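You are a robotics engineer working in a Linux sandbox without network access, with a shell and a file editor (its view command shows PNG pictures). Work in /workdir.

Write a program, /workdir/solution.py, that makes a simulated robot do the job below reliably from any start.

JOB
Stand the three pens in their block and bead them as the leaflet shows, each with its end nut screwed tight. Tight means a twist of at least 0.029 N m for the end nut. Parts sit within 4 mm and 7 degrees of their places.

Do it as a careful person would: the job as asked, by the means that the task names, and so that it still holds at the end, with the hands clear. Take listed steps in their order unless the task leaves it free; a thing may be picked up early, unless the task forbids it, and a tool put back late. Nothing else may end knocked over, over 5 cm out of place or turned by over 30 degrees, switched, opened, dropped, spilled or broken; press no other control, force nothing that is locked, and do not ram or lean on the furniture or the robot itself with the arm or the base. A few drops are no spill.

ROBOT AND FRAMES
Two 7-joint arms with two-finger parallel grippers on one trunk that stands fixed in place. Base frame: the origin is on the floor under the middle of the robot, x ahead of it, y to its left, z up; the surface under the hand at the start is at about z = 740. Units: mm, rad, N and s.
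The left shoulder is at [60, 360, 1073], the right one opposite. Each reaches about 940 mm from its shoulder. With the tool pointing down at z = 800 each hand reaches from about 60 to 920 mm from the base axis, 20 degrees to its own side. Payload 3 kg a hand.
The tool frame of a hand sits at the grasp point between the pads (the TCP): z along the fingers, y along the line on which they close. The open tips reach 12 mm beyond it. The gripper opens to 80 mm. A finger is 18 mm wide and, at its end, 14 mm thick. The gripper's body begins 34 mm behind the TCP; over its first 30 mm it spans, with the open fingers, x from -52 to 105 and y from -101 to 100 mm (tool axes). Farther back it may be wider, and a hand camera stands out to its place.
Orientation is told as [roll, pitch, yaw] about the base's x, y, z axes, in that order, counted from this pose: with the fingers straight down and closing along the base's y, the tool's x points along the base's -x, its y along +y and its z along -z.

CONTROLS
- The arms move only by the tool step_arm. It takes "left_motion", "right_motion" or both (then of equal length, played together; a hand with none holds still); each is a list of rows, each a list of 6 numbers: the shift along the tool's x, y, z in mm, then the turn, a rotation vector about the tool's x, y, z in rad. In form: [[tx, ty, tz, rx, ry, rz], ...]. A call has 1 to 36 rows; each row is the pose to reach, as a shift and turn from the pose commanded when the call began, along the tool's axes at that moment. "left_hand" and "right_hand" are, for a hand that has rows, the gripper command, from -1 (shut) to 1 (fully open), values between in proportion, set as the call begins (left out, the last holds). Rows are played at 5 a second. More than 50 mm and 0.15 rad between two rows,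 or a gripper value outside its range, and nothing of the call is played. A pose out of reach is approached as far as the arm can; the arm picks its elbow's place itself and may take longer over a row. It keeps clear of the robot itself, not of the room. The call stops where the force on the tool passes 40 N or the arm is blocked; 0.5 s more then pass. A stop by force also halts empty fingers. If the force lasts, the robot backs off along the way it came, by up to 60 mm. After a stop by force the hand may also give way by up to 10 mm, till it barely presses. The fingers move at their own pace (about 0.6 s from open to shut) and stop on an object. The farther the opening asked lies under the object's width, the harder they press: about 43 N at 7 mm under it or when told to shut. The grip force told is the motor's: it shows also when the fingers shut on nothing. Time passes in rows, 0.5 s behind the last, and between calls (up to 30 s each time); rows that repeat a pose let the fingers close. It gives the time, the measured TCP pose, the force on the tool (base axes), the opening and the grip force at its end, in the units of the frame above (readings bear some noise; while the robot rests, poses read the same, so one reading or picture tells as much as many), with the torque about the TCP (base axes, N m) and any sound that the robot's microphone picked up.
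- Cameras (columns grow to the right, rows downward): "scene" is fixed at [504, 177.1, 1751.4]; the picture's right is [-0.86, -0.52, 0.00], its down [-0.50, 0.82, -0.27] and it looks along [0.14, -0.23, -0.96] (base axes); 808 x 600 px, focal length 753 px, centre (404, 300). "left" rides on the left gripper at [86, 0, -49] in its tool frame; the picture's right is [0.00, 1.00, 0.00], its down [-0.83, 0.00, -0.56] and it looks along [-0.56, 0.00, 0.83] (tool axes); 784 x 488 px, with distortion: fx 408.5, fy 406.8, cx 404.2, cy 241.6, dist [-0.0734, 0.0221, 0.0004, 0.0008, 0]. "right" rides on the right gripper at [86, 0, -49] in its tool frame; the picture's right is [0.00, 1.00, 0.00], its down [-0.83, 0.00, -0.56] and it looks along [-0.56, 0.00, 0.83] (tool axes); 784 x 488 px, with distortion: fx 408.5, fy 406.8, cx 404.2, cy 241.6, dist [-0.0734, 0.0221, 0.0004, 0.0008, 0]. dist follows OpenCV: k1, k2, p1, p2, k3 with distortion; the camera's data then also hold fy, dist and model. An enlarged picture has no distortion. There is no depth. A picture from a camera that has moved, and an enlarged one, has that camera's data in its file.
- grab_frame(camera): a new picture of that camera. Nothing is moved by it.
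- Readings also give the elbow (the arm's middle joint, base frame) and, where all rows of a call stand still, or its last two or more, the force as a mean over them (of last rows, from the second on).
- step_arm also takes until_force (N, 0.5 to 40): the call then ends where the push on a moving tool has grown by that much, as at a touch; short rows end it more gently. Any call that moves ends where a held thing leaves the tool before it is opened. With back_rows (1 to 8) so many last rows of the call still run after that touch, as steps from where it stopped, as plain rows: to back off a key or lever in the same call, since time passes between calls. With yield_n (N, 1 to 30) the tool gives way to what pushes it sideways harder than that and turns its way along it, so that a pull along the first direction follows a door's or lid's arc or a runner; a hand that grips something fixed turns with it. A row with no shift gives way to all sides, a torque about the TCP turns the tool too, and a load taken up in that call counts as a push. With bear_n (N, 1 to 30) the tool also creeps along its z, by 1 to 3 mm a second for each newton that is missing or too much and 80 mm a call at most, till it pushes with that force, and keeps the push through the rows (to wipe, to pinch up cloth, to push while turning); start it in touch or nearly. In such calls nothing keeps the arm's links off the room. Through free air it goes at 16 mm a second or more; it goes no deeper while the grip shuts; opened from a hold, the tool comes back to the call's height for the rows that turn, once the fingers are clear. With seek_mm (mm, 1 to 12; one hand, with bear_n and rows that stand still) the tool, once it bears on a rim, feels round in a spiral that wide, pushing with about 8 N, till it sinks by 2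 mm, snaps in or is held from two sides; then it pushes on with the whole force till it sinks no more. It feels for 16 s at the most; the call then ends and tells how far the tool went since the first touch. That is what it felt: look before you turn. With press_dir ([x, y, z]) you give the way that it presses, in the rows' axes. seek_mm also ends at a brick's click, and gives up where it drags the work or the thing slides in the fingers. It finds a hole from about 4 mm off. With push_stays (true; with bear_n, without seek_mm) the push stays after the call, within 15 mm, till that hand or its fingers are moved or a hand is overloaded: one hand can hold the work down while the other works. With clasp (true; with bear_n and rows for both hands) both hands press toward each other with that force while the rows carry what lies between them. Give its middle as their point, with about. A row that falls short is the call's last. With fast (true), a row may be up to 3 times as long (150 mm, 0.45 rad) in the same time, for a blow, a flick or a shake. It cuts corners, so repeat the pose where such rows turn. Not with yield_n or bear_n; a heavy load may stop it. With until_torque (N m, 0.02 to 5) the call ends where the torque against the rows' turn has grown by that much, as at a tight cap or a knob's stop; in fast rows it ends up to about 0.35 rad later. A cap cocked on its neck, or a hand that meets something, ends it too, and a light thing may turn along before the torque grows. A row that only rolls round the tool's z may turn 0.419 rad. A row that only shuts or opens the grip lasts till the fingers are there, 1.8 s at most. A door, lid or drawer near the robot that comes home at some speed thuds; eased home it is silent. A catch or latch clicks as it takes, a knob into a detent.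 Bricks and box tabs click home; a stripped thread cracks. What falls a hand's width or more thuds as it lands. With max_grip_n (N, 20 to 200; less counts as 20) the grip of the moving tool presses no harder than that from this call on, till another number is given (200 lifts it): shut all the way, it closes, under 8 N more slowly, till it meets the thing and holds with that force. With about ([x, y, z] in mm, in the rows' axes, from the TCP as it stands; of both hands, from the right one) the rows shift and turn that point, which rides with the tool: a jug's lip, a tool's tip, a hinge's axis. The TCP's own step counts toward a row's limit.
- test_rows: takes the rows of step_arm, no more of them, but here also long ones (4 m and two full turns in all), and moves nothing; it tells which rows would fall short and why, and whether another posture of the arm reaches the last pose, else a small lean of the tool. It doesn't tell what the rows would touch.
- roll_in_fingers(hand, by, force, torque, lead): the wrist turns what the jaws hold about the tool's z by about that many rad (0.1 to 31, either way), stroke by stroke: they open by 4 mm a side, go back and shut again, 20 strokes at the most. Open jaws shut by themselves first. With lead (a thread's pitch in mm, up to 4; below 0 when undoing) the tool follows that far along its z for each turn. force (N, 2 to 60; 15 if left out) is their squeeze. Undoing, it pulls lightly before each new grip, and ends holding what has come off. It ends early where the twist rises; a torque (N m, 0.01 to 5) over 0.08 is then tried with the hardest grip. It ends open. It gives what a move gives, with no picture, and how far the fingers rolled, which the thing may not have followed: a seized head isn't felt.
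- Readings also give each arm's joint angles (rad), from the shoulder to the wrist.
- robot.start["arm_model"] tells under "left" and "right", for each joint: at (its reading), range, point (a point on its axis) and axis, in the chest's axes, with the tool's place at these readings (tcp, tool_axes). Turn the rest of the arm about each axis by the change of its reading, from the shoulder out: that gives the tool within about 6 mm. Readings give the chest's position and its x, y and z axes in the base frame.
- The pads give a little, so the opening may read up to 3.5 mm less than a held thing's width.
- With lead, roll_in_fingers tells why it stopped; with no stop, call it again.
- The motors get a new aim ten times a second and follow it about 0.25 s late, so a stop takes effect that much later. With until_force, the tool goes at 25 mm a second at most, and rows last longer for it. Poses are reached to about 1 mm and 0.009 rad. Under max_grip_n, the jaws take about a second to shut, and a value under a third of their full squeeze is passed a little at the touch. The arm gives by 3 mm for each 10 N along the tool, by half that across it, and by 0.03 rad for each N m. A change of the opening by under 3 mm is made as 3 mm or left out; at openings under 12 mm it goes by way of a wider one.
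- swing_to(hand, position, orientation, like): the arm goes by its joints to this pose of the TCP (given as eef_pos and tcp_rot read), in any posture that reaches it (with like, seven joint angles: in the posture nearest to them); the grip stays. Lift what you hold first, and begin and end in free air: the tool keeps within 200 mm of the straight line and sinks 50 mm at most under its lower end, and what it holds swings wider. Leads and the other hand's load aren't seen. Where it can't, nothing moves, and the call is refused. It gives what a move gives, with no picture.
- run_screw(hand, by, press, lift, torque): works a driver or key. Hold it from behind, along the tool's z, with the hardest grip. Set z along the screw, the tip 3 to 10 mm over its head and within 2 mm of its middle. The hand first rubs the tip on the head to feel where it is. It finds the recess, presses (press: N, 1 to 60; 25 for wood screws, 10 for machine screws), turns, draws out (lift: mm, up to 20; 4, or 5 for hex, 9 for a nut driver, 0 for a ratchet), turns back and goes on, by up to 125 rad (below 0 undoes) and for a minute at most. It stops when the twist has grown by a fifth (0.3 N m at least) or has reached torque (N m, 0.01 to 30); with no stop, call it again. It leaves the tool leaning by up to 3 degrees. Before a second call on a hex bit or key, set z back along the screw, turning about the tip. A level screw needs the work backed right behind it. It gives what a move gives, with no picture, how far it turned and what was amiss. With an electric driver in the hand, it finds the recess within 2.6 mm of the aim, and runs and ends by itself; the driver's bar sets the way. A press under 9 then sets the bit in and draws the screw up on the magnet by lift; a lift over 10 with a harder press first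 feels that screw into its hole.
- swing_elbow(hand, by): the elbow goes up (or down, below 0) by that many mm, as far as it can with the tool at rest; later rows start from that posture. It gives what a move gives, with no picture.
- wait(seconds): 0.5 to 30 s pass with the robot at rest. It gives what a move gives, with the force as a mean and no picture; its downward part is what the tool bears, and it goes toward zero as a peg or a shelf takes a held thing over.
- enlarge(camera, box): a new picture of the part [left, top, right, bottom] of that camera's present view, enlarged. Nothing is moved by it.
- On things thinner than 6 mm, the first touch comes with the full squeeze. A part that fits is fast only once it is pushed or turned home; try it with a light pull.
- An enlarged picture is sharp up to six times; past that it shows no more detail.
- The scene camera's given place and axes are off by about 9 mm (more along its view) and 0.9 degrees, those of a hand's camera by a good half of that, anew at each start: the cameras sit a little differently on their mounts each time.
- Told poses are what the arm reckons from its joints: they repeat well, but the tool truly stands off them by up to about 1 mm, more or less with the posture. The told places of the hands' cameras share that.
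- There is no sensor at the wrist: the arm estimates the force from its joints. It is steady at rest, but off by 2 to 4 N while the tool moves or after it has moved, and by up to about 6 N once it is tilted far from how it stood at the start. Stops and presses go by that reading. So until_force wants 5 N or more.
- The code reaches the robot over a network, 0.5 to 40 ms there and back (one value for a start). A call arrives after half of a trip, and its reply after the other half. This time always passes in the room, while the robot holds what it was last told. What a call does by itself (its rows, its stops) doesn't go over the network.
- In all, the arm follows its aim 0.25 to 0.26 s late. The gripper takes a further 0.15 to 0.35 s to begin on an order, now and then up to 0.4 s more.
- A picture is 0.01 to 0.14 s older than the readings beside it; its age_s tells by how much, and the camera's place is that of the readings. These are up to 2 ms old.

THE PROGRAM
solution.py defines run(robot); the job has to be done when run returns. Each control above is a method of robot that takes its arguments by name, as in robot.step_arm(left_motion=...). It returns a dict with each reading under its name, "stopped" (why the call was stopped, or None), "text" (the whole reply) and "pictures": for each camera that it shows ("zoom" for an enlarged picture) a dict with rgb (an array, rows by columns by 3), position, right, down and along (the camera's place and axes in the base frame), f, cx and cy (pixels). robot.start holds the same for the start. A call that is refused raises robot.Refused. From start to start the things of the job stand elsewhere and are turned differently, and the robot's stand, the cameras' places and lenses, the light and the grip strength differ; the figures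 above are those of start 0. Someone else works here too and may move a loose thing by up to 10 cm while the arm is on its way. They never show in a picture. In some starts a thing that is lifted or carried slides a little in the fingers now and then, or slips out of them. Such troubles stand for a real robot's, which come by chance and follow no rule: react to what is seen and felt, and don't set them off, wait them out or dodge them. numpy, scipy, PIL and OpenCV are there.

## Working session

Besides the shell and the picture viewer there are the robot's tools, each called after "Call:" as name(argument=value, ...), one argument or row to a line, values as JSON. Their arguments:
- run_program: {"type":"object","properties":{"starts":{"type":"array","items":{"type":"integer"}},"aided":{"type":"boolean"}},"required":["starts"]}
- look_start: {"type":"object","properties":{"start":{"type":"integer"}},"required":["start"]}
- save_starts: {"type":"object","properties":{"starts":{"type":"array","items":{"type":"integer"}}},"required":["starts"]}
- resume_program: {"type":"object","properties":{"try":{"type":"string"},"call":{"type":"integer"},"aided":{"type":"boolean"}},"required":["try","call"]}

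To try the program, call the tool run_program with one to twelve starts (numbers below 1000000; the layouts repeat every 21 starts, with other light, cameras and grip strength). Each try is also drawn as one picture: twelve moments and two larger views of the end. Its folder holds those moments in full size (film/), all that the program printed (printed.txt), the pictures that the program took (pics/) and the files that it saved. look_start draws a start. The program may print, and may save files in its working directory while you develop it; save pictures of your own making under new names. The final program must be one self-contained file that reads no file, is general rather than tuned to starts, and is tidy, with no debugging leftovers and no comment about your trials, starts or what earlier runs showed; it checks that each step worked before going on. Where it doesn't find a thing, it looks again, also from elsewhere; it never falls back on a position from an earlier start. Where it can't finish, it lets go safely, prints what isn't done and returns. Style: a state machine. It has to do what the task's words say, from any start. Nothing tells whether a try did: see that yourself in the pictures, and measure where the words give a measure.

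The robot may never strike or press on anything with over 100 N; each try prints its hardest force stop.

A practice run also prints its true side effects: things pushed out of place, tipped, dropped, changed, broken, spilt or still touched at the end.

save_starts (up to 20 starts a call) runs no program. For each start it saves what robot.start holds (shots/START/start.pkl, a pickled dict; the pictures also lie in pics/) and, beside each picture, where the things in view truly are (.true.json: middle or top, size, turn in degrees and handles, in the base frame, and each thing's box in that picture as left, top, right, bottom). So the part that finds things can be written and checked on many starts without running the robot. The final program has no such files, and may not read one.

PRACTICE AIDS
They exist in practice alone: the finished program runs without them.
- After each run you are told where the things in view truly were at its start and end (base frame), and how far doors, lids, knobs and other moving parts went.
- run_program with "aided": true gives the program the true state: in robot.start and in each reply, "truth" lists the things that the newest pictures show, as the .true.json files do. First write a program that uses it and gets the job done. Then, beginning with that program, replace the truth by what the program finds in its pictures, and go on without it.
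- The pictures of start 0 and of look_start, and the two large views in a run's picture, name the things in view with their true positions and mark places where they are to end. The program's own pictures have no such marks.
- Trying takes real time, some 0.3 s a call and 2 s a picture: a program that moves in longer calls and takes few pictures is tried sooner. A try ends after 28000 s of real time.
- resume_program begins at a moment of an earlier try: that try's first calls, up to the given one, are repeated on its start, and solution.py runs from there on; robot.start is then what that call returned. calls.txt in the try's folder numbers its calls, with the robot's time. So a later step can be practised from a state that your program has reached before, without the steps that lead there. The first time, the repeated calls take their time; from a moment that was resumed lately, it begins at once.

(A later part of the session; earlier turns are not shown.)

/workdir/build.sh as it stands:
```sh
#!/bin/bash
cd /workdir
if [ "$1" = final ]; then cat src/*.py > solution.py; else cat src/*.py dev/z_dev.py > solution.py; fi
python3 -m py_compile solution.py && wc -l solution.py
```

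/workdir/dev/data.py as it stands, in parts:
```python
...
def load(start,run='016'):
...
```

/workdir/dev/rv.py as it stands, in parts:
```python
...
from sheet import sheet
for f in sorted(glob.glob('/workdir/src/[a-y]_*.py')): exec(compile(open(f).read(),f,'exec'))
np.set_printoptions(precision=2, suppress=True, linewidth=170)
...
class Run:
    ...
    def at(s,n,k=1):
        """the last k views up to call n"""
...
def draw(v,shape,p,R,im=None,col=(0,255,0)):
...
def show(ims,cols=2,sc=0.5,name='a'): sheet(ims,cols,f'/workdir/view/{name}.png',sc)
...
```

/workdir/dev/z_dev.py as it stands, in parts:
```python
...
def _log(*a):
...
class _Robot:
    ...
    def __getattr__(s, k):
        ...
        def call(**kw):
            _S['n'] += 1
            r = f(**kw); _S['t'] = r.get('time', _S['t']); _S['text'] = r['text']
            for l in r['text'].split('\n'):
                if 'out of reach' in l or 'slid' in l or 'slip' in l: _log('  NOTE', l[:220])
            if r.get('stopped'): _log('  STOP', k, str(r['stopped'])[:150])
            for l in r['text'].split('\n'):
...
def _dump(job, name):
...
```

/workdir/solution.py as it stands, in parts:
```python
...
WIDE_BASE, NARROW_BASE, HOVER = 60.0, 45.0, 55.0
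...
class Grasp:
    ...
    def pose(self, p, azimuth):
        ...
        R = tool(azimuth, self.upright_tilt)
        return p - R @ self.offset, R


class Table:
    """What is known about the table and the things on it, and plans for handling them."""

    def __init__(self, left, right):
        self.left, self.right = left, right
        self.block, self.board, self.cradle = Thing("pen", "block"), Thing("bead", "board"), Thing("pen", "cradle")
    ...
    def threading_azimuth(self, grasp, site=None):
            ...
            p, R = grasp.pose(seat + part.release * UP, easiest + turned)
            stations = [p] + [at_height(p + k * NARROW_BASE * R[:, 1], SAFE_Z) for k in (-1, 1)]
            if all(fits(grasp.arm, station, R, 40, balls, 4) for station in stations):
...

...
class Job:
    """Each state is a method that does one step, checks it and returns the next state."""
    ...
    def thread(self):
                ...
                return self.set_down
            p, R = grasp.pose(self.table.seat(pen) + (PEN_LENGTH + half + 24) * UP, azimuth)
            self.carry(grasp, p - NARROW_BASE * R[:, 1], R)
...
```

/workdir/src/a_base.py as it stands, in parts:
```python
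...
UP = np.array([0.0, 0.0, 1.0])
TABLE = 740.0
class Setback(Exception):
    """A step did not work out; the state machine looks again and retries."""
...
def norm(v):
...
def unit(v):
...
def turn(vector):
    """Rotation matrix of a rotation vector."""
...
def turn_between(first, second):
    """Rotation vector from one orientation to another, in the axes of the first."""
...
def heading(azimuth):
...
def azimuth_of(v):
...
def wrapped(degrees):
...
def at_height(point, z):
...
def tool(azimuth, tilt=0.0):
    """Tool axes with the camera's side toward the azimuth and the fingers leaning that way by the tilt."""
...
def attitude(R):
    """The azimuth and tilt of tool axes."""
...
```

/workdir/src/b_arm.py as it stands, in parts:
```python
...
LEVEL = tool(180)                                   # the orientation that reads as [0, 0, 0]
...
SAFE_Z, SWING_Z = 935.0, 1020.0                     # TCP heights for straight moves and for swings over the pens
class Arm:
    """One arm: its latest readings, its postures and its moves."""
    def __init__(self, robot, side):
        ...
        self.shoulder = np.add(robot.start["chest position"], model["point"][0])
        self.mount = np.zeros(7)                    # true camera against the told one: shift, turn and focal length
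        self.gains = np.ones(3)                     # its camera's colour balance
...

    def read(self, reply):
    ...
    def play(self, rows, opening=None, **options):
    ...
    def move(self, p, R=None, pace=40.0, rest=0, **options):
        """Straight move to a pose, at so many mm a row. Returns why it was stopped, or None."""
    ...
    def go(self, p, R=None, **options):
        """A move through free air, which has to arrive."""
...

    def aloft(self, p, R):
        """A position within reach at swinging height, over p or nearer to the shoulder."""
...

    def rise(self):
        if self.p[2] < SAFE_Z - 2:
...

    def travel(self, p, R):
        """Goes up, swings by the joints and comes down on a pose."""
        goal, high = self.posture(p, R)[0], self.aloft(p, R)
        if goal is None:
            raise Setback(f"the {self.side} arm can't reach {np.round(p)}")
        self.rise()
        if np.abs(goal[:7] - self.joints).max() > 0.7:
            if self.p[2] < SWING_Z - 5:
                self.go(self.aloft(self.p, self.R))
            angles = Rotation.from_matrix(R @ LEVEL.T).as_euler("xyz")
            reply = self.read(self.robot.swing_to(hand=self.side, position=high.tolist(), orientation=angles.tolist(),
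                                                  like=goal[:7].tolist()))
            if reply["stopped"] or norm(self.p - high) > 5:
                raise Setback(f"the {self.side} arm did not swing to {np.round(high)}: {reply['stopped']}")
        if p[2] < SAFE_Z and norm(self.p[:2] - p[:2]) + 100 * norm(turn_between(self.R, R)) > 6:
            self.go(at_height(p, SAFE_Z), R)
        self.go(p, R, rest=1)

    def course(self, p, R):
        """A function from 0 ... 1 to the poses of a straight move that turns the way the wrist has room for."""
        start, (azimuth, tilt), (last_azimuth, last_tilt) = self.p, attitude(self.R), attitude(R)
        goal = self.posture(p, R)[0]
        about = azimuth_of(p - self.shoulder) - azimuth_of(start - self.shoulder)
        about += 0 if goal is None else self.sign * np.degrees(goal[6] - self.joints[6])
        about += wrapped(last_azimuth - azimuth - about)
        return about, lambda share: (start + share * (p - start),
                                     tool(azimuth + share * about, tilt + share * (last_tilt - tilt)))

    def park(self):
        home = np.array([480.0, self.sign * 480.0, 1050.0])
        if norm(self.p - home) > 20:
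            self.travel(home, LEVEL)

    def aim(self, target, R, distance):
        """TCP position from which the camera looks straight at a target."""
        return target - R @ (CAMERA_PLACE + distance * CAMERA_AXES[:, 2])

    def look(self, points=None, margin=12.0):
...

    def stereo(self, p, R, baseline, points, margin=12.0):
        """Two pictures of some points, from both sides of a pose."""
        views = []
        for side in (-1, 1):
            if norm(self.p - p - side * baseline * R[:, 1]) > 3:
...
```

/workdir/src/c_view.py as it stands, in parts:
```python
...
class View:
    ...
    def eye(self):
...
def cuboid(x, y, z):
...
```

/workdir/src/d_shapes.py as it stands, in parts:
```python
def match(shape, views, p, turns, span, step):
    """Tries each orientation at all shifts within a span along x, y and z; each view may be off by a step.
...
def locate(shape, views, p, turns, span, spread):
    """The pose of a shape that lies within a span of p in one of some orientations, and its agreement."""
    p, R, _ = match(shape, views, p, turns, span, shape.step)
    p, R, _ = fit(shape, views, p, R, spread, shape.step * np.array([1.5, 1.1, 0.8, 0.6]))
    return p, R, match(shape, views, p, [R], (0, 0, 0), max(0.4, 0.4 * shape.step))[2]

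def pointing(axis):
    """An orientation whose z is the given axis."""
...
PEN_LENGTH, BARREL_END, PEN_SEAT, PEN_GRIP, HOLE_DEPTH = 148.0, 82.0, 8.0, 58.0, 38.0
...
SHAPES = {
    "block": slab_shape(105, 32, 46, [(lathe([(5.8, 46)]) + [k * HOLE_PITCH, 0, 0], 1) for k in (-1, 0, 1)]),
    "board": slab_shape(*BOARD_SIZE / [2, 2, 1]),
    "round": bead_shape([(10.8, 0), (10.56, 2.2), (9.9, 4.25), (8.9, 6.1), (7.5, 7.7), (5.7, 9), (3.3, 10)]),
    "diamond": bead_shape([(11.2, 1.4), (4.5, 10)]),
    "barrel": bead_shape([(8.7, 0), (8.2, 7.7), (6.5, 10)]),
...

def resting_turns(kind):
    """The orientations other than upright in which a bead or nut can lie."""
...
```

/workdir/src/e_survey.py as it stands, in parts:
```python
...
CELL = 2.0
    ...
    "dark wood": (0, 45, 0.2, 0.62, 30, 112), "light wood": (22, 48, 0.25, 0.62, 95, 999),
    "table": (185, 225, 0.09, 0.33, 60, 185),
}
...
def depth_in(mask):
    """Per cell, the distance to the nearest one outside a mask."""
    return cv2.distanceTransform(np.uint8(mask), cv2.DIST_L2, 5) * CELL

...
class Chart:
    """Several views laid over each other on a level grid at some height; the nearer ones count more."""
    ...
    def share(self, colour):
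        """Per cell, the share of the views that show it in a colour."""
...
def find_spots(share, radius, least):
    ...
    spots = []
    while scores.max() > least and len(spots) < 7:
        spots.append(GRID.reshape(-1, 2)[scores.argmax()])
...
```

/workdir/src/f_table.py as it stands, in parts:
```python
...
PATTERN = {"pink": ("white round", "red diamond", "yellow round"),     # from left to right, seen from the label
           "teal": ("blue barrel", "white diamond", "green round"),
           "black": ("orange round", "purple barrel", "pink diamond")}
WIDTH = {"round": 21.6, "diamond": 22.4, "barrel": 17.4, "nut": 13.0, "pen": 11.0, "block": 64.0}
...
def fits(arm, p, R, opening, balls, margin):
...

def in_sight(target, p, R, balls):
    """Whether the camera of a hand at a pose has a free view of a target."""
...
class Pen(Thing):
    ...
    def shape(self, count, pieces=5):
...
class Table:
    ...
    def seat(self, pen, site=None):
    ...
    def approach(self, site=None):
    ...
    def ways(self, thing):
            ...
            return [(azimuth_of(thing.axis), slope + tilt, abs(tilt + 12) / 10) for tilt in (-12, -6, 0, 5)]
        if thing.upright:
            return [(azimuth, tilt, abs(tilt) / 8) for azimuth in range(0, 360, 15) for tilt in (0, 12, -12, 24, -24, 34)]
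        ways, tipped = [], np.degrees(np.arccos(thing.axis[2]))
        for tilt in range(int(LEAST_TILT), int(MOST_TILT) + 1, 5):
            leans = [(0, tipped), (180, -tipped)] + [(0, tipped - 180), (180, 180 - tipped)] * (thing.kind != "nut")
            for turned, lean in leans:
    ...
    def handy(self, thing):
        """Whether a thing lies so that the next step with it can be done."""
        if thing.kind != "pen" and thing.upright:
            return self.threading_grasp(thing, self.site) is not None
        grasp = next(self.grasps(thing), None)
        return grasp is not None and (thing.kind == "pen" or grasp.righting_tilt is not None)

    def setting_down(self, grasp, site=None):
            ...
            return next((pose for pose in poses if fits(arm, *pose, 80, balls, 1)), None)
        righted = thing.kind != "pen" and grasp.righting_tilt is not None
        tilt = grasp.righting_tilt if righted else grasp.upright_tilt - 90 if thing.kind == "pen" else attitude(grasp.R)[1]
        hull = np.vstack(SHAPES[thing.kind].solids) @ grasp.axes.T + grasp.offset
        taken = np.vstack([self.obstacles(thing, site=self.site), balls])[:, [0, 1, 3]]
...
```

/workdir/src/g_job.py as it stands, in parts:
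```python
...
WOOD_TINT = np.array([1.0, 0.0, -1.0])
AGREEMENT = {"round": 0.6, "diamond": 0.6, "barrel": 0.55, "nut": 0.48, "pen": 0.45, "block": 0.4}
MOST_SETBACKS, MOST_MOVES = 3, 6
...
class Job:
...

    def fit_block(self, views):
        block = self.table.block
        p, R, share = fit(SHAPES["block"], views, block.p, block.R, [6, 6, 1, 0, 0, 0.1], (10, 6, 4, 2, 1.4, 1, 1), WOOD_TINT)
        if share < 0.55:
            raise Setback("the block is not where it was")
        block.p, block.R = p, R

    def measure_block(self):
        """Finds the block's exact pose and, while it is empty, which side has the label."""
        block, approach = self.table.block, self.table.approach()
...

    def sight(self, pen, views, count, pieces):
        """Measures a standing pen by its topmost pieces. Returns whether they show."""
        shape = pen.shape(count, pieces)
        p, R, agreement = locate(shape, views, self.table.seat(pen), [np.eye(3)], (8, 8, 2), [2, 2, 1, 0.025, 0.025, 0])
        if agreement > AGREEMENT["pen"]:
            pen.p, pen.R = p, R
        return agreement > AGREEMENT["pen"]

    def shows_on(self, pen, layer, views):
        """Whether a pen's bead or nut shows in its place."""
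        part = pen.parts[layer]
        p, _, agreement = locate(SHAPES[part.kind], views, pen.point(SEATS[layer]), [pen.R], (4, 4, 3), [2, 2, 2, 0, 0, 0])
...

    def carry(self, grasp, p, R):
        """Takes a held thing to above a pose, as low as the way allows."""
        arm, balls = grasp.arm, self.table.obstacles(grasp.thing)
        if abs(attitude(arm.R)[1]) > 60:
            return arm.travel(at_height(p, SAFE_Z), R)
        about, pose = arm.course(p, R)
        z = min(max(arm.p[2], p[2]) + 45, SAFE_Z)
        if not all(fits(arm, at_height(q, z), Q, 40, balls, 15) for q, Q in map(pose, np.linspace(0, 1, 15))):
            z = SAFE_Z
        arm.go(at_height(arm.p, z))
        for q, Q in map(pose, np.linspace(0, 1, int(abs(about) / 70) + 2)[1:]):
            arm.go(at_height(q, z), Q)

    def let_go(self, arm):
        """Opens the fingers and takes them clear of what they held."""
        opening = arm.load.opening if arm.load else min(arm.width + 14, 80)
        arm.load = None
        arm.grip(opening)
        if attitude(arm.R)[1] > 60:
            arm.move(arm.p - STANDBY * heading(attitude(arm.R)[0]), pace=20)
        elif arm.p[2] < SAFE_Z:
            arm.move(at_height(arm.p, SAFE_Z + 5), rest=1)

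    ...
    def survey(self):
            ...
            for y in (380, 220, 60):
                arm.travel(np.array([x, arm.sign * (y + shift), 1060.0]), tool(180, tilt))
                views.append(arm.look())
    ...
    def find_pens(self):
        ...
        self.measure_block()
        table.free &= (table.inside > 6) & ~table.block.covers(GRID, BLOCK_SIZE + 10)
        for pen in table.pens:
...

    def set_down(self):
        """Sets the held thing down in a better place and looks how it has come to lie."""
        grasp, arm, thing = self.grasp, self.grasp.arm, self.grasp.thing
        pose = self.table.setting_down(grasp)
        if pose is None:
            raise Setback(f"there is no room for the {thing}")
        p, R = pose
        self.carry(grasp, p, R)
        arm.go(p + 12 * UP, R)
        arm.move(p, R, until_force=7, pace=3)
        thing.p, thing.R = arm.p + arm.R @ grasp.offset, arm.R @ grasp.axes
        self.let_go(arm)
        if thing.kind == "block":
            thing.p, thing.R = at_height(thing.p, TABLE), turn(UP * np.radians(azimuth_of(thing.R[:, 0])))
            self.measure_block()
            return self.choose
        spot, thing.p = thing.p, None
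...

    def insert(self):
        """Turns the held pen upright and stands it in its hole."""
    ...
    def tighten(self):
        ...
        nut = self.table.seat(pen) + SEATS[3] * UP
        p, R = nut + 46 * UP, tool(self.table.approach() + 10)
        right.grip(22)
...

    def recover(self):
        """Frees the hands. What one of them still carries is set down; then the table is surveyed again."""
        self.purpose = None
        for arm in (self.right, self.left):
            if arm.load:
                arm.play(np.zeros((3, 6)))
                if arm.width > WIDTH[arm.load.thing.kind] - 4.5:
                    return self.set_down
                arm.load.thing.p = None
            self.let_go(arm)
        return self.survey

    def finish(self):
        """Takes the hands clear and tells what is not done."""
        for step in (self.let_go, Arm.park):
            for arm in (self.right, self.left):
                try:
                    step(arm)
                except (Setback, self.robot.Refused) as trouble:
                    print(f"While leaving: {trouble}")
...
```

View /workdir/view/a.png

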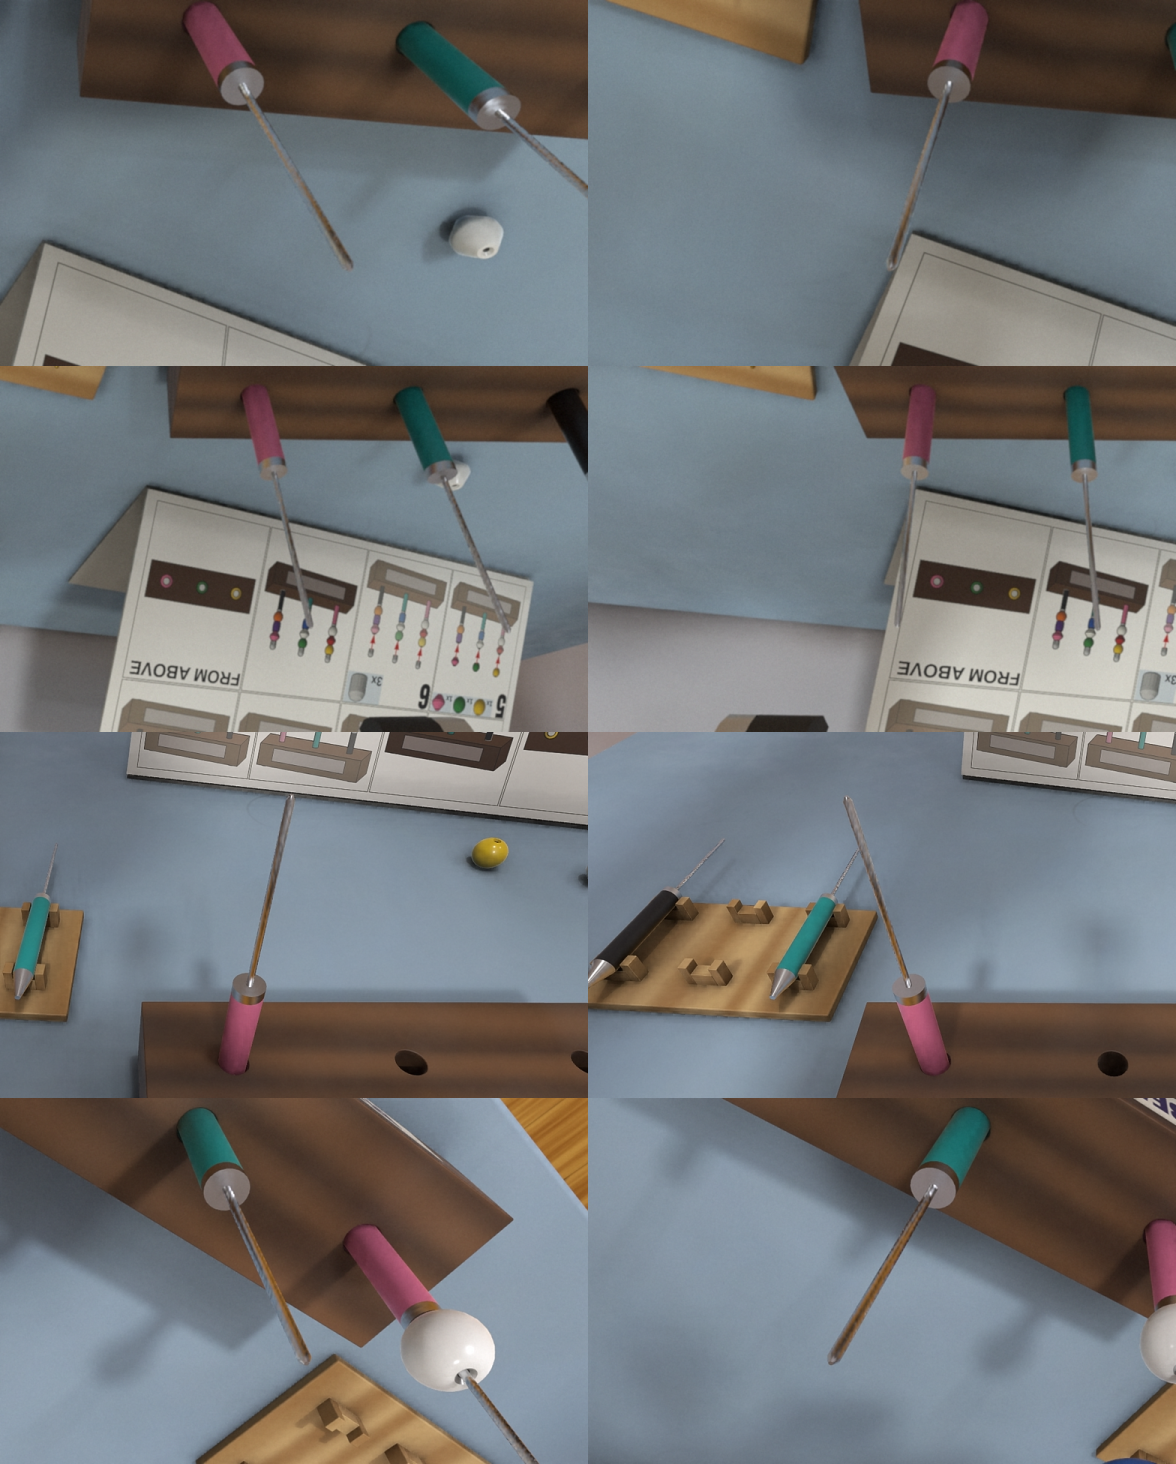

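```bash
cd /workdir && python3 - <<'EOF'
def sub(p,a,b,n=1):
    s=open(p).read(); assert s.count(a)>=1,(p,a); open(p,'w').write(s.replace(a,b) if n==0 else s.replace(a,b,n))
D='src/d_shapes.py'; G='src/g_job.py'
sub(D,"shape.step * np.array([1.5, 1.1, 0.8, 0.6]))","np.geomspace(1.5 * shape.step, 0.3 * shape.step + 0.2, 5))")
sub(D,'''def resting_turns(kind):''','''LEANS = [turn(lean) for lean in cuboid(range(-4, 5), range(-4, 5), (0,)) * 0.015 if norm(lean) < 0.062]


def resting_turns(kind):''')
sub(G,"self.table.seat(pen), [np.eye(3)], (8, 8, 2), [2, 2, 1, 0.025, 0.025, 0])","self.table.seat(pen), LEANS, (7, 7, 2), [1, 1, 1, 0.015, 0.015, 0])")
EOF
cat > dev/t5.py <<'EOF'
import sys,re,time; sys.path.insert(0,'/workdir/dev')
from rv import *
f=lambda s:np.array(s.split(),float)
for name in sys.argv[1:]:
    r=Run(name); layer=0; state=''
    for l in open(r.d+'/dev_log.txt'):
        m=re.match(r'\[\d+ \d+s\] (\w+) (\w+ \w+)?',l)
        if m:
            state=m[1]
            if state=='thread':
                col,layer=[(c,k) for c in PATTERN for k,n in enumerate(PATTERN[c]+('steel nut',)) if n==m[2]][0]
        m=re.match(r'\[(\d+) .*locate 2 \[(.*?)\] moved \[(.*?)\] axis \[(.*?)\].*agree (\S+) \| (.*) err \[(.*?)\] tilt (\d+)',l)
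        if m and (state in('thread','insert') or state=='find_pens' and int(m[1]) in(494,498,506) and float(m[5])>0.4):
            n=int(m[1]); k=layer if state=='thread' else 0
            sh=Pen(col if state=='thread' else 'pink',0).shape(k,2); R0=pointing(unit(f(m[4]))); q=f(m[2])-R0@sh.middle; seat=q-f(m[3])
            t=time.time(); p,R,g=locate(sh,r.at(n,2),seat,LEANS,(7,7,2),[1,1,1,.015,.015,0])
            print(n,state,k,m[5],'new %.2f'%g,'tip moved',(p+148*R[:,2]-q-148*R0[:,2]).round(1),'lean %.1f'%np.degrees(np.arccos(R[2,2])),m[8],'mouth off',(p+38*R[:,2]-seat-38*UP).round(1),'%.1fs'%(time.time()-t))
        m=re.match(r'\[(\d+) .*fit 2 \[(.*?)\] moved \[(.*?)\] az (\S+) share (\S+)',l)
        if m:
            n=int(m[1]); p0=f(m[2])-f(m[3]); T=[turn(UP*np.radians(float(m[4])+2+a)) for a in np.arange(-6,6.1,1.5)]
            t=time.time(); p,R,g=locate(SHAPES['block'],r.at(n,2),p0,T,(9,9,0),[3,3,1,0,0,.05])
            print(n,state,'BLOCK',f(m[2]),m[4],m[5],'new',p.round(1),'%.1f %.2f'%(azimuth_of(R[:,0]),g),'%.1fs'%(time.time()-t))
EOF
python3 dev/t5.py 020_start2 020_start3 020_start5
```

```text
95 find_pens BLOCK [740.8  59.9 739.1] -89.9 0.76 new [740.7  59.8 739.2] -89.8 0.94 0.4s
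234 set_down BLOCK [612.4 122.1 740. ] -81.7 0.62 new [612.4 122.1 740. ] -81.7 0.96 0.3s
255 insert BLOCK [612.  121.8 739.8] -81.8 0.82 new [612.  121.8 739.8] -81.8 0.95 0.3s
269 insert 0 0.54 new 0.84 tip moved [ 0.1  2.4 -0. ] lean 2.7 3 mouth off [-0.5  0.4  0.5] 0.7s
290 insert BLOCK [612.2 121.7 739.7] -81.7 0.82 new [612.2 121.7 739.7] -81.7 0.88 0.2s
304 insert 0 0.86 new 0.85 tip moved [-0.1 -0.1 -0.4] lean 2.0 2 mouth off [-1.3 -0.1  0.2] 0.7s
325 insert BLOCK [612.3 121.9 739.7] -81.9 0.75 new [612.3 121.9 739.7] -81.9 0.79 0.3s
337 insert 0 0.70 new 0.82 tip moved [-2.7  0.7  0.5] lean 2.4 2 mouth off [-0.8  0.3  0.2] 1.0s
359 thread 0 0.67 new 0.83 tip moved [ 0.3  2.1 -0.9] lean 2.6 3 mouth off [1.2 0.  1.3] 1.0s
387 thread 0 0.61 new 0.75 tip moved [ 0.1 -2.4 -0.1] lean 2.1 2 mouth off [ 0.8 -0.7 -0.3] 0.8s
400 thread 0 0.61 new 0.74 tip moved [-0.6 -2.5  0.1] lean 2.5 2 mouth off [1.  0.  0.6] 0.9s
425 thread 0 0.67 new 0.72 tip moved [-0.8  0.1 -0.1] lean 2.4 2 mouth off [ 0.9 -0.4  1.1] 1.1s
452 thread 1 0.85 new 0.85 tip moved [ 0.1 -0.   0. ] lean 1.8 2 mouth off [1.  0.4 1.5] 1.0s
479 thread 1 0.82 new 0.83 tip moved [ 0.2 -0.1  0. ] lean 0.8 0 mouth off [ 1.2 -0.4  0. ] 0.9s
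507 thread 1 0.81 new 0.81 tip moved [-0.  -0.2  0. ] lean 1.8 2 mouth off [0.1 0.2 1.3] 1.0s
532 thread 2 0.83 new 0.84 tip moved [ 0.1 -0.6 -0.3] lean 0.8 3 mouth off [0.7 5.8 0.9] 0.8s
561 thread 2 0.84 new 0.83 tip moved [ 0.  -0.3 -0.1] lean 1.6 0 mouth off [-0.9  2.8  1.2] 1.2s
586 thread 2 0.79 new 0.79 tip moved [-0.1 -0.2  0.1] lean 0.6 2 mouth off [-5.5  0.8  0.3] 1.4s
611 thread 3 0.84 new 0.77 tip moved [ 0.5 -0.4 -0. ] lean 1.7 2 mouth off [-1.6  6.6  0.8] 1.0s
637 thread 3 0.83 new 0.81 tip moved [-0.2 -0.7 -0. ] lean 3.3 0 mouth off [0.9 5.  1.5] 1.0s
664 thread 3 0.81 new 0.54 tip moved [ 1.4  0.7 -1.1] lean 3.1 2 mouth off [-10.2  -2.2  -0.5] 1.1s
715 find_pens BLOCK [610.2 122.8 739.2] -83.3 0.69 new [610.  122.7 739.4] -83.3 0.80 0.4s
94 find_pens BLOCK [746.8 192.1 740.8] 1.5 0.66 new [746.9 192.1 740.8] 1.5 0.93 0.3s
260 set_down BLOCK [ 601.2 -105.3  738.8] 89.7 0.69 new [ 601.2 -105.3  738.8] 89.7 0.87 0.4s
284 insert BLOCK [ 598.5 -104.9  740.2] 87.7 0.48 new [ 600.8 -105.4  740.6] 89.6 0.90 0.3s
91 find_pens BLOCK [723.2 -41.4 738.6] -4.6 0.62 new [723.2 -41.9 739. ] -4.6 0.96 0.4s
288 set_down BLOCK [721.1 -21.5 738.1] 106.4 0.68 new [720.2 -21.9 739. ] 106.3 0.95 0.4s
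311 insert BLOCK [720.2 -21.1 740.1] 106.5 0.83 new [720.2 -21.1 740.1] 106.5 0.87 0.4s
325 insert 0 0.54 new 0.73 tip moved [-0.4  1.6 -0.2] lean 2.2 2 mouth off [-0.7 -0.2  0.6] 0.8s
346 insert BLOCK [720.3 -21.2 740.2] 106.6 0.79 new [720.3 -21.2 740.2] 106.6 0.84 0.3s
358 insert 0 0.47 new 0.69 tip moved [-0.2  2.4 -1.4] lean 2.6 2 mouth off [-0.3  0.1 -1.1] 1.2s
379 insert BLOCK [720.4 -21.2 740.1] 106.7 0.83 new [720.4 -21.2 740.1] 106.7 0.81 0.4s
393 insert 0 0.65 new 0.65 tip moved [0.2 0.  0.1] lean 2.4 2 mouth off [-1.   0.  -0.7] 1.0s
415 thread 0 0.54 new 0.71 tip moved [-1.6  1.2  0.3] lean 2.3 2 mouth off [-1.  -0.5 -0.4] 1.0s
428 thread 0 0.43 new 0.71 tip moved [-1.1  2.5 -0.2] lean 2.5 3 mouth off [-0.5 -0.1 -0.9] 0.9s
467 find_pens BLOCK [721.1 -21.6 738.8] 106.5 0.54 new [721.2 -21.6 738.8] 106.5 0.81 0.4s
488 find_pens BLOCK [721.3 -21.6 738.4] 106.5 0.57 new [721.3 -21.6 738.5] 106.5 0.81 0.4s
494 find_pens 0 0.46 new 0.72 tip moved [ 1.1  3.6 -0.7] lean 2.6 3 mouth off [-1.1 -0.2  0.4] 1.1s
498 find_pens 0 0.52 new 0.76 tip moved [ 0.5  2.6 -0.3] lean 2.7 2 mouth off [-1.8 -0.7  0.8] 1.2s
506 find_pens 0 0.71 new 0.73 tip moved [0.4 0.1 0.9] lean 2.8 2 mouth off [-2.4  0.2  1.8] 0.9s
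```

```bash
cd /workdir && python3 - <<'EOF'
import sys,re; sys.path.insert(0,'/workdir/dev')
from rv import *
q=Run('020_start5'); V=q.at(481,6); T=pickle.load(open(q.d+'/table2.pkl','rb'))
for v in V: v.arm.gains=[d for d in q.P if d['side']==v.arm.side][-1]['gains']
c=Chart(V,TABLE+14); odd=c.seen-c.share('table')-c.share('wood')
im=sum(w[...,None]*l for w,l in zip(c.weights,c.layers)).clip(0,255).astype(np.uint8)
g=lambda m:np.dstack([(np.clip(m,0,1)*255).astype(np.uint8)]*3)
show([im[::-1,::-1].copy(),g(odd)[::-1,::-1].copy(),g((T['inside']>6)*1.)[::-1,::-1].copy(),V[3].rgb[:290,:600].copy()],2,1)
EOF
```

```text
(no output)
```

View /workdir/view/a.png

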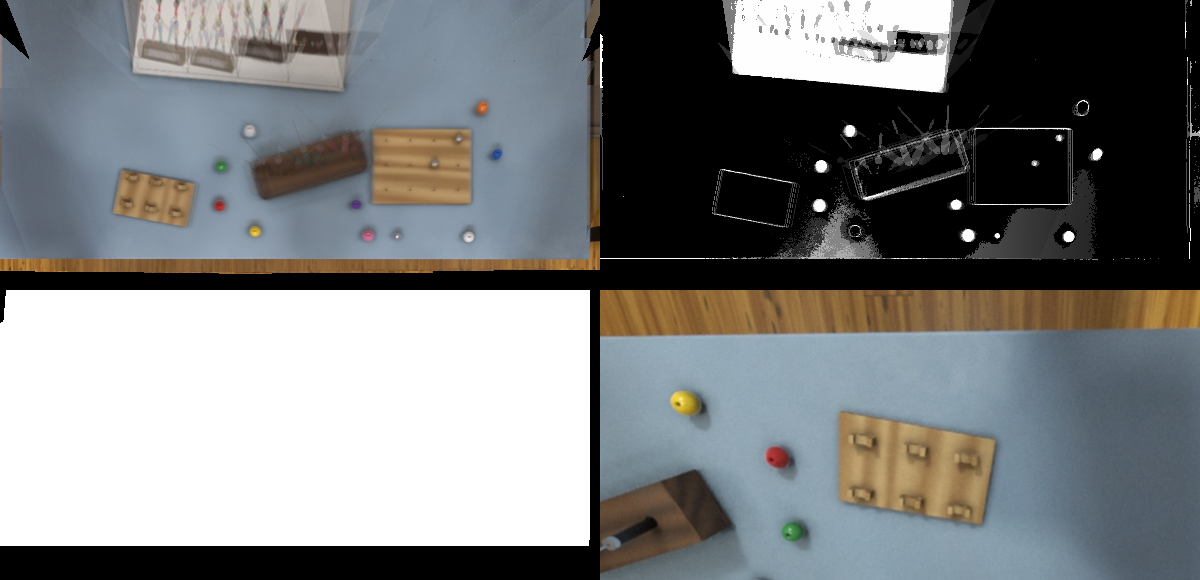

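```bash
cd /workdir && cat > dev/ed.py <<'EOF'
def sub(p,a,b,n=1):
    s=open(p).read(); assert s.count(a)>=1,(p,a); open(p,'w').write(s.replace(a,b) if n==0 else s.replace(a,b,n))
def between(p,start,end,new):
    s=open(p).read(); a=s.index(start); b=s.index(end,a+1) if end else len(s); open(p,'w').write(s[:a]+new+s[b:])
A,B,C,D,E,F,G=['/workdir/src/'+n+'.py' for n in 'a_base b_arm c_view d_shapes e_survey f_table g_job'.split()]; Z='/workdir/dev/z_dev.py'
EOF
python3 - <<'EOF'
import sys; sys.path.insert(0,'dev')
from ed import *
sub(D,"LEANS = [turn(lean) for lean in cuboid(range(-4, 5), range(-4, 5), (0,)) * 0.015 if norm(lean) < 0.062]","LEANS = [turn(lean) for lean in sorted(cuboid(range(-4, 5), range(-4, 5), (0,)) * 0.015, key=norm)[:57]]")
sub(E,"return cv2.distanceTransform(np.uint8(mask), cv2.DIST_L2, 5) * CELL","return cv2.distanceTransform(np.pad(np.uint8(mask), 1), cv2.DIST_L2, 5)[1:-1, 1:-1] * CELL")
sub(E,'"table": (185, 225, 0.09, 0.33, 60, 185)','"table": (185, 225, 0.08, 0.35, 50, 215)')
sub(E,"len(spots) < 7","len(spots) < 9")
between(B,"    def aloft(","    def rise(",'''    def aloft(self, p, R, back=0):
        """A position at swinging height where the elbow is well bent: over p or nearer to the shoulder."""
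        for nearer in range(back, back + 200, 15):
            high = at_height(p - nearer * heading(azimuth_of(p - self.shoulder)), max(p[2], SWING_Z))
            posture = self.posture(high, R)[0]
            if posture is not None and posture[3] > 1.1:
                return high
        return at_height(p, max(p[2], SWING_Z))

    def swing(self, p, R):
        """Goes to a pose by the joints. Returns False where the robot finds no way."""
        posture = self.posture(p, R)[0]
        if posture is None:
            return False
        angles = Rotation.from_matrix(R @ LEVEL.T).as_euler("xyz")
        try:
            reply = self.read(self.robot.swing_to(hand=self.side, position=p.tolist(), orientation=angles.tolist(),
                                                  like=posture[:7].tolist()))
        except self.robot.Refused:
            return False
        if reply["stopped"]:
            raise Setback(f"the {self.side} arm was stopped in its swing: {reply['stopped']}")
        return True

''')
between(B,"    def travel(","    def aim(",'''    def travel(self, p, R):
        """Goes up, swings by the joints and comes down on a pose."""
        goal = self.posture(p, R)[0]
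        if goal is None:
            raise Setback(f"the {self.side} arm can't reach {np.round(p)}")
        self.rise()
        if np.abs(goal[:7] - self.joints).max() > 0.7:
            if self.p[2] < SWING_Z - 5:
                self.go(self.aloft(self.p, self.R))
            if not any(self.swing(self.aloft(p, R, back), R) for back in (0, 70)):
                halfway = np.array([560.0, self.sign * 200.0, SWING_Z + 30])
                self.swing(halfway, self.R)
                if not any(self.swing(place, R) for place in (halfway, self.home)):
                    raise Setback(f"the {self.side} arm finds no way to {np.round(p)}")
                self.swing(self.aloft(p, R, 30), R)
        if p[2] < SAFE_Z and norm(self.p[:2] - p[:2]) + 100 * norm(turn_between(self.R, R)) > 6:
            self.go(at_height(p, SAFE_Z), R)
        self.go(p, R, rest=1)

    def courses(self, p, R):
        """Lists of poses that lead to a pose, turning on the way, last or first, the way the wrist has room for."""
        start, goal = at_height(self.p, p[2]), self.posture(p, R)[0]
        (azimuth, tilt), (last_azimuth, last_tilt) = attitude(self.R), attitude(R)
        about = azimuth_of(p - self.shoulder) - azimuth_of(start - self.shoulder)
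        about += 0 if goal is None else self.sign * np.degrees(goal[6] - self.joints[6])
        about += wrapped(last_azimuth - azimuth - about)
        shares = np.linspace(0, 1, int(abs(about) / 70) + 2)
        turns = [tool(azimuth + share * about, tilt + share * (last_tilt - tilt)) for share in shares]
        yield [(start + share * (p - start), Q) for share, Q in zip(shares, turns)]
        yield [(start, turns[0])] + [(p, Q) for Q in turns]
        yield [(start, Q) for Q in turns] + [(p, R)]

    def park(self):
        if norm(self.p - self.home) > 20:
            self.travel(self.home, LEVEL)

''')
sub(B,"        self.mount = np.zeros(7)  ","        self.home = np.array([480.0, self.sign * 480.0, 1050.0])\n        self.mount = np.zeros(7)  ")
sub(B,"self)\n\n\n    def stereo","self)\n\n    def stereo")
sub(F,"def in_sight(",'''def passable(arm, course, balls):
    """Whether a hand with something in it can go straight from each pose of a course to the next."""
    return all(fits(arm, p + share * (q - p), R @ turn(share * turn_between(R, Q)), 40, balls, 15)
               for (p, R), (q, Q) in zip(course, course[1:]) for share in np.linspace(0, 1, int(norm(q - p) / 30) + 4))


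def in_sight(''')
between(G,"    def carry(","    def let_go(",'''    def carry(self, grasp, p, R):
        """Takes a held thing to above a pose, as low as the way allows."""
        arm, balls = grasp.arm, self.table.obstacles(grasp.thing)
        heights = [] if attitude(arm.R)[1] > 60 else [min(max(arm.p[2], p[2]) + 45, SAFE_Z), SAFE_Z]
        for course in (course for z in heights for course in arm.courses(at_height(p, z), R)):
            if passable(arm, course, balls):
                for pose in course:
                    if norm(pose[0] - arm.p) + 100 * norm(turn_between(arm.R, pose[1])) > 5:
                        arm.go(*pose)
                return
        arm.travel(at_height(p, SAFE_Z), R)

    def lower(self, grasp, p, R):
        """Carries the held thing to a pose, lowers it till it touches and lets it go."""
        arm, thing = grasp.arm, grasp.thing
        self.carry(grasp, p, R)
        arm.go(p + 14 * UP, R)
        arm.move(p, R, until_force=7, pace=3)
        thing.p, thing.R = arm.p + arm.R @ grasp.offset, arm.R @ grasp.axes
        self.let_go(arm)

''')
between(G,"    def fit_block(","    def measure_block(",'''    def fit_block(self, views):
        block = self.table.block
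        turns = [turn(UP * angle) @ block.R for angle in sorted(np.arange(-0.1, 0.11, 0.025), key=abs)]
        p, R, agreement = locate(SHAPES["block"], views, block.p, turns, (12, 12, 0), [3, 3, 1, 0, 0, 0.05])
        if agreement < AGREEMENT["block"]:
            raise Setback("the block is not where it was")
        block.p, block.R = p, R

''')
sub(G,'"block": 0.4}','"block": 0.55}')
between(G,"    def sight(","    def shows_on(",'''    def sight(self, pen, views, count, pieces):
        """Measures a standing pen by its topmost pieces and the hole that it leans in. Returns whether they show."""
        seat = self.table.seat(pen)
        p, R, agreement = locate(pen.shape(count, pieces), views, seat, LEANS, (7, 7, 2), [1, 1, 1, 0.015, 0.015, 0])
        if agreement > AGREEMENT["pen"]:
            top = p + PEN_LENGTH * R[:, 2]
            pen.R = pointing(unit(top - seat - HOLE_DEPTH * UP))
            pen.p = top - PEN_LENGTH * pen.axis
        return agreement > AGREEMENT["pen"]

''')
sub(G,"arm.travel(np.array([x, arm.sign * (y + shift), 1060.0]), tool(180, tilt))","arm.travel(arm.aloft(np.array([x, arm.sign * (y + shift), 1060.0]), tool(180, tilt)), tool(180, tilt))")
sub(G,"(table.inside > 6)","(table.inside > 10)")
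between(G,"    def set_down(","    def insert(",'''    def set_down(self):
        """Sets the held bead, nut or block down in a better place and looks how it has come to lie."""
        grasp, thing = self.grasp, self.grasp.thing
        pose = self.table.setting_down(grasp)
        if pose is None:
            raise Setback(f"there is no room for the {thing}")
        self.lower(grasp, *pose)
        if thing.kind == "block":
            thing.p, thing.R = at_height(thing.p, TABLE), turn(UP * np.radians(azimuth_of(thing.R[:, 0])))
            self.measure_block()
        else:
            spot, thing.p = thing.p, None
            self.identify_parts(spot, [thing], [])
        return self.survey if thing.p is None else self.choose

''')
between(G,"    def recover(","    def finish(",'''    def recover(self):
        """Frees the hands: what one of them still carries is put back. Then the table is surveyed again."""
        for arm in (self.right, self.left):
            if arm.load:
                arm.play(np.zeros((3, 6)))
                if arm.width > WIDTH[arm.load.thing.kind] - 4.5:
                    self.lower(arm.load, arm.load.p, arm.load.R)
                else:
                    arm.load.thing.p = None
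            self.let_go(arm)
        return self.survey

''')
sub(G,'''        for step in (self.let_go, Arm.park):
            for arm in (self.right, self.left):
                try:
                    step(arm)
''','''        for step in (self.put_back, self.put_down, self.let_go, Arm.park):
            for arm in (self.right, self.left):
                try:
                    step(arm)
''')
between(G,"    def recover(","    def finish(",'''    def recover(self):
        """Frees the hands and has the table surveyed again."""
        for arm in (self.right, self.left):
            self.put_back(arm)
            self.let_go(arm)
        return self.survey

''')
sub(G,"    def let_go(",'''    def put_back(self, arm):
        """Returns what a hand still carries to the place that it was taken from."""
        grasp = arm.load
        if grasp:
            arm.play(np.zeros((3, 6)))
            if arm.width > WIDTH[grasp.thing.kind] - 4.5:
                self.lower(grasp, grasp.p, grasp.R)
            else:
                grasp.thing.p, arm.load = None, None

    def put_down(self, arm):
        """Lowers what a hand carries onto whatever lies under it."""
        if arm.load:
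            arm.move(at_height(arm.p, TABLE + 12), until_force=7, pace=5)

    def let_go(''')
sub(G,"        p, R = nut + 46 * UP, tool(self.table.approach() + 10)","        p, R = nut + 46 * UP, tool(azimuth_of(nut - right.shoulder))")
# pens are never set down elsewhere
sub(F,'''        if thing.kind != "pen" and thing.upright:
            return self.threading_grasp(thing, self.site) is not None
        grasp = next(self.grasps(thing), None)
        return grasp is not None and (thing.kind == "pen" or grasp.righting_tilt is not None)
''','''        if thing.upright:
            return self.threading_grasp(thing, self.site) is not None
        grasp = next(self.grasps(thing), None)
        return grasp is not None and grasp.righting_tilt is not None
''')
sub(F,'''        righted = thing.kind != "pen" and grasp.righting_tilt is not None
        tilt = grasp.righting_tilt if righted else grasp.upright_tilt - 90 if thing.kind == "pen" else attitude(grasp.R)[1]
''','''        righted = grasp.righting_tilt is not None
        tilt = grasp.righting_tilt if righted else attitude(grasp.R)[1]
''')
sub(Z,"if r.get('stopped'): _log('  STOP', k, str(r['stopped'])[:150])","if r.get('stopped'): _log('  STOP', k, str(r['stopped']).replace('the force on the tool changed by as much as was asked; the commanded pose now lies on the row', 'until_force')[:150].split(\"'s line\")[0], np.array(r['left_eef_pos' if 'left_motion' in kw else 'right_eef_pos']))")
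sub(Z,"            r = f(**kw); _S['t']","            try: r = f(**kw)\n            except s.Refused as e: _log('  REFUSED', k, e, np.array(kw.get('position', 0))); raise\n            _S['t']")
EOF
./build.sh; python3 dev/t5.py 020_start2 | grep -E "thread [23]"; grep -n "^[0-9]* .*swing" runs/020_start3/calls.txt | tail -3;  tail -3 runs/020_start3/calls.txt
```

```text
1672 solution.py
532 thread 2 0.83 new 0.82 tip moved [-0.2  1.8 -0. ] lean 3.1 3 mouth off [1.3 0.8 1.2] 0.9s
561 thread 2 0.84 new 0.84 tip moved [-0.  -0.1 -0.1] lean 1.1 0 mouth off [-0.6  2.   1.2] 0.9s
586 thread 2 0.79 new 0.79 tip moved [-0.   0.2  0.1] lean 0.8 2 mouth off [-5.7 -0.3  0.4] 1.0s
611 thread 3 0.84 new 0.83 tip moved [ 0.1  0.3 -0. ] lean 1.6 2 mouth off [0.9 2.6 0.8] 0.9s
637 thread 3 0.83 new 0.80 tip moved [0.3 0.5 0.1] lean 1.9 0 mouth off [-2.2 -3.   1.5] 1.0s
664 thread 3 0.81 new 0.55 tip moved [ 0.2  0.3 -0. ] lean 2.8 2 mouth off [-8.  -4.6  0.5] 0.9s
265:265 399.4 s swing_to
280:280 418.7 s swing_to
296:296 439.2 s swing_to
295 435.9 s step_arm
296 439.2 s swing_to
297 440.2 s step_arm
```

```bash
cd /workdir && dev/lg.py 020_2 527 545 'loc 2'; dev/lg.py 020_2 659 670 'loc 2'; python3 - <<'EOF'
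import sys,re; sys.path.insert(0,'/workdir/dev')
from rv import *
r=Run('020_start2'); ims=[]
B=np.array([612.3,121.9,739.7]); X=heading(-81.9)
for n,col,slot,k in ((532,'pink',-1,2),(664,'black',1,3)):
    sh=Pen(col,0).shape(k,2); seat=B+70*slot*X+8*UP; V=r.at(n,2)
    p,R,g=locate(sh,V,seat,LEANS,(7,7,2),[1,1,1,.015,.015,0]); print(p+148*R[:,2],R[:,2],g)
    ims+=[draw(v,sh,p,R) for v in V]
show(ims,2,0.9)
EOF
```

```text
[602.69 198.05 896.81] [-0.01  0.06  1.  ] 0.8076650159112339
[615.98  53.34 896.16] [0.03 0.04 1.  ] 0.8098418896014874
```

View /workdir/view/a.png

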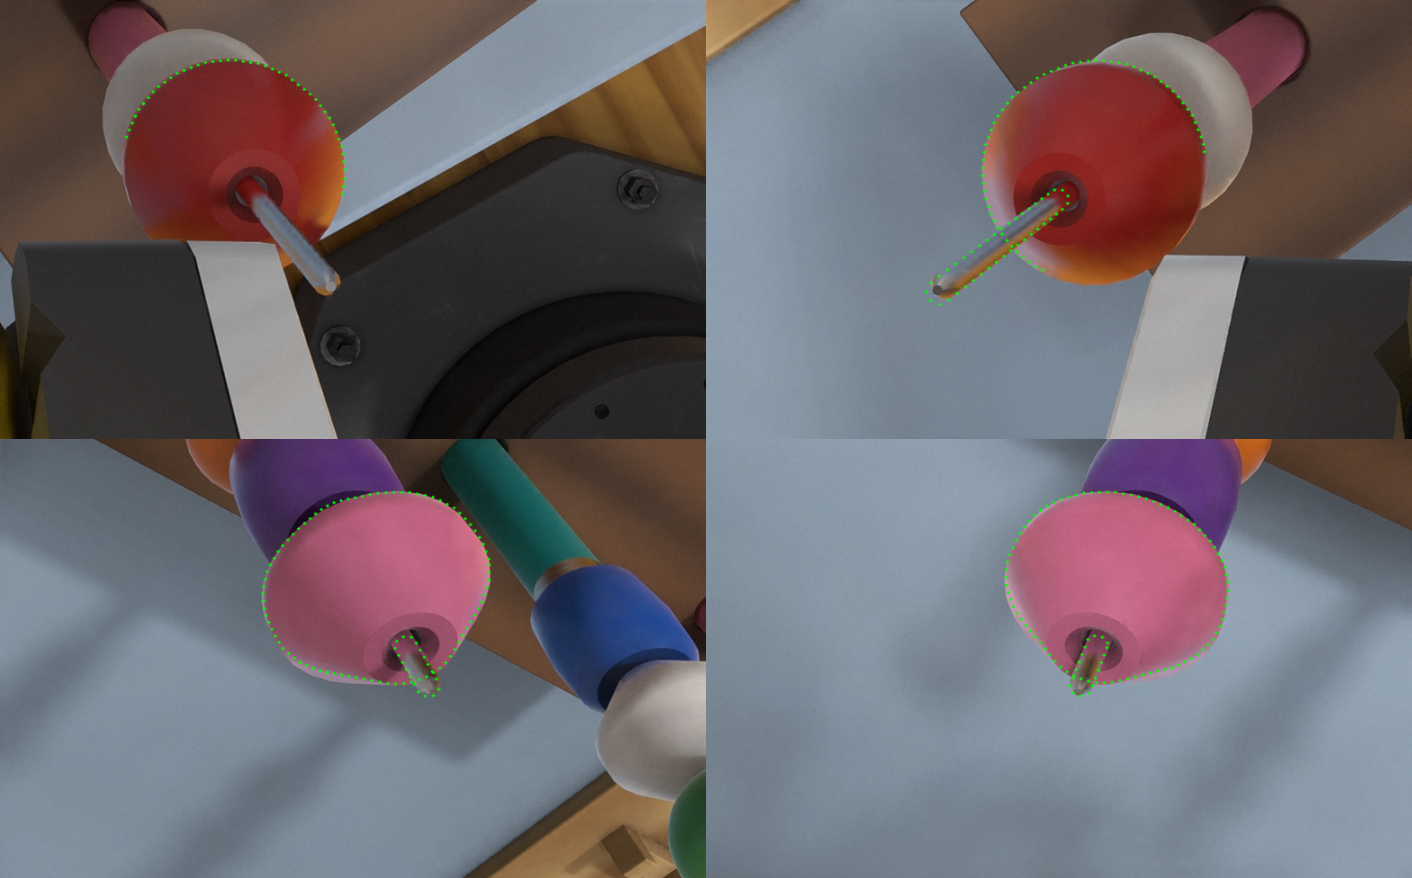

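```bash
cd /workdir && python3 - <<'EOF'
import sys; sys.path.insert(0,'dev')
from ed import *
sub(F,'''        return p - R @ self.offset, R

''','''        return p - R @ self.offset, R

    def viewing_pose(self, seat, azimuth):
        """The tool's pose, with the thing upright, in which the camera sees a standing pen past the fingers."""
        R = tool(azimuth, self.upright_tilt)
        return seat + PEN_LENGTH * UP - R @ (5, 0, 41), R

''')
sub(F,"            stations = [p] + [at_height(p + k * NARROW_BASE * R[:, 1], SAFE_Z) for k in (-1, 1)]","            above = grasp.viewing_pose(seat, easiest + turned)[0]\n            stations = [p] + [above + side * NARROW_BASE * R[:, 1] for side in (-1, 1)]")
sub(G,"            p, R = grasp.pose(self.table.seat(pen) + (PEN_LENGTH + half + 24) * UP, azimuth)","            p, R = grasp.viewing_pose(self.table.seat(pen), azimuth)")
EOF
./build.sh && mkdir -p /tmp/st && cd /tmp/st && python3 - <<'EOF'
import pickle
exec(compile(open('/workdir/solution.py').read(),'s','exec'))
class R0:
    start=pickle.load(open('/workdir/shots/2/start.pkl','rb')); Refused=Exception
job=Job(_Robot(R0)); T=job.table; d=pickle.load(open('/workdir/runs/020_start2/table0.pkl','rb'))
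for t,(p,R,pl) in zip([T.block,T.board,T.cradle]+T.pens+T.parts,d['things']): t.p,t.R=p,R
for t in T.pens+T.parts: t.placed=True; t.moves=1
T.inside=d['inside']; T.leaflet=d['leaflet']; T.block.p=np.array([611,122.3,739.7]); T.block.R=turn(UP*np.radians(-82.3)); T.site=(T.block.p,T.block.R)
P=pickle.load(open('/workdir/runs/020_start2/pics.pkl','rb'))
for a in job.arms:
    q=[x for x in P if x['side']==a.side][-1]; a.mount=q['mount']; a.gains=q['gains']; a.calibrated=True
_S['n']=687; _dump(job,'tighten')
EOF
cp /tmp/st/states/687_tighten.pkl /workdir/dev/ && echo /workdir/dev/687_tighten.pkl > /workdir/dev/resume.txt
```

```text
1678 solution.py
```

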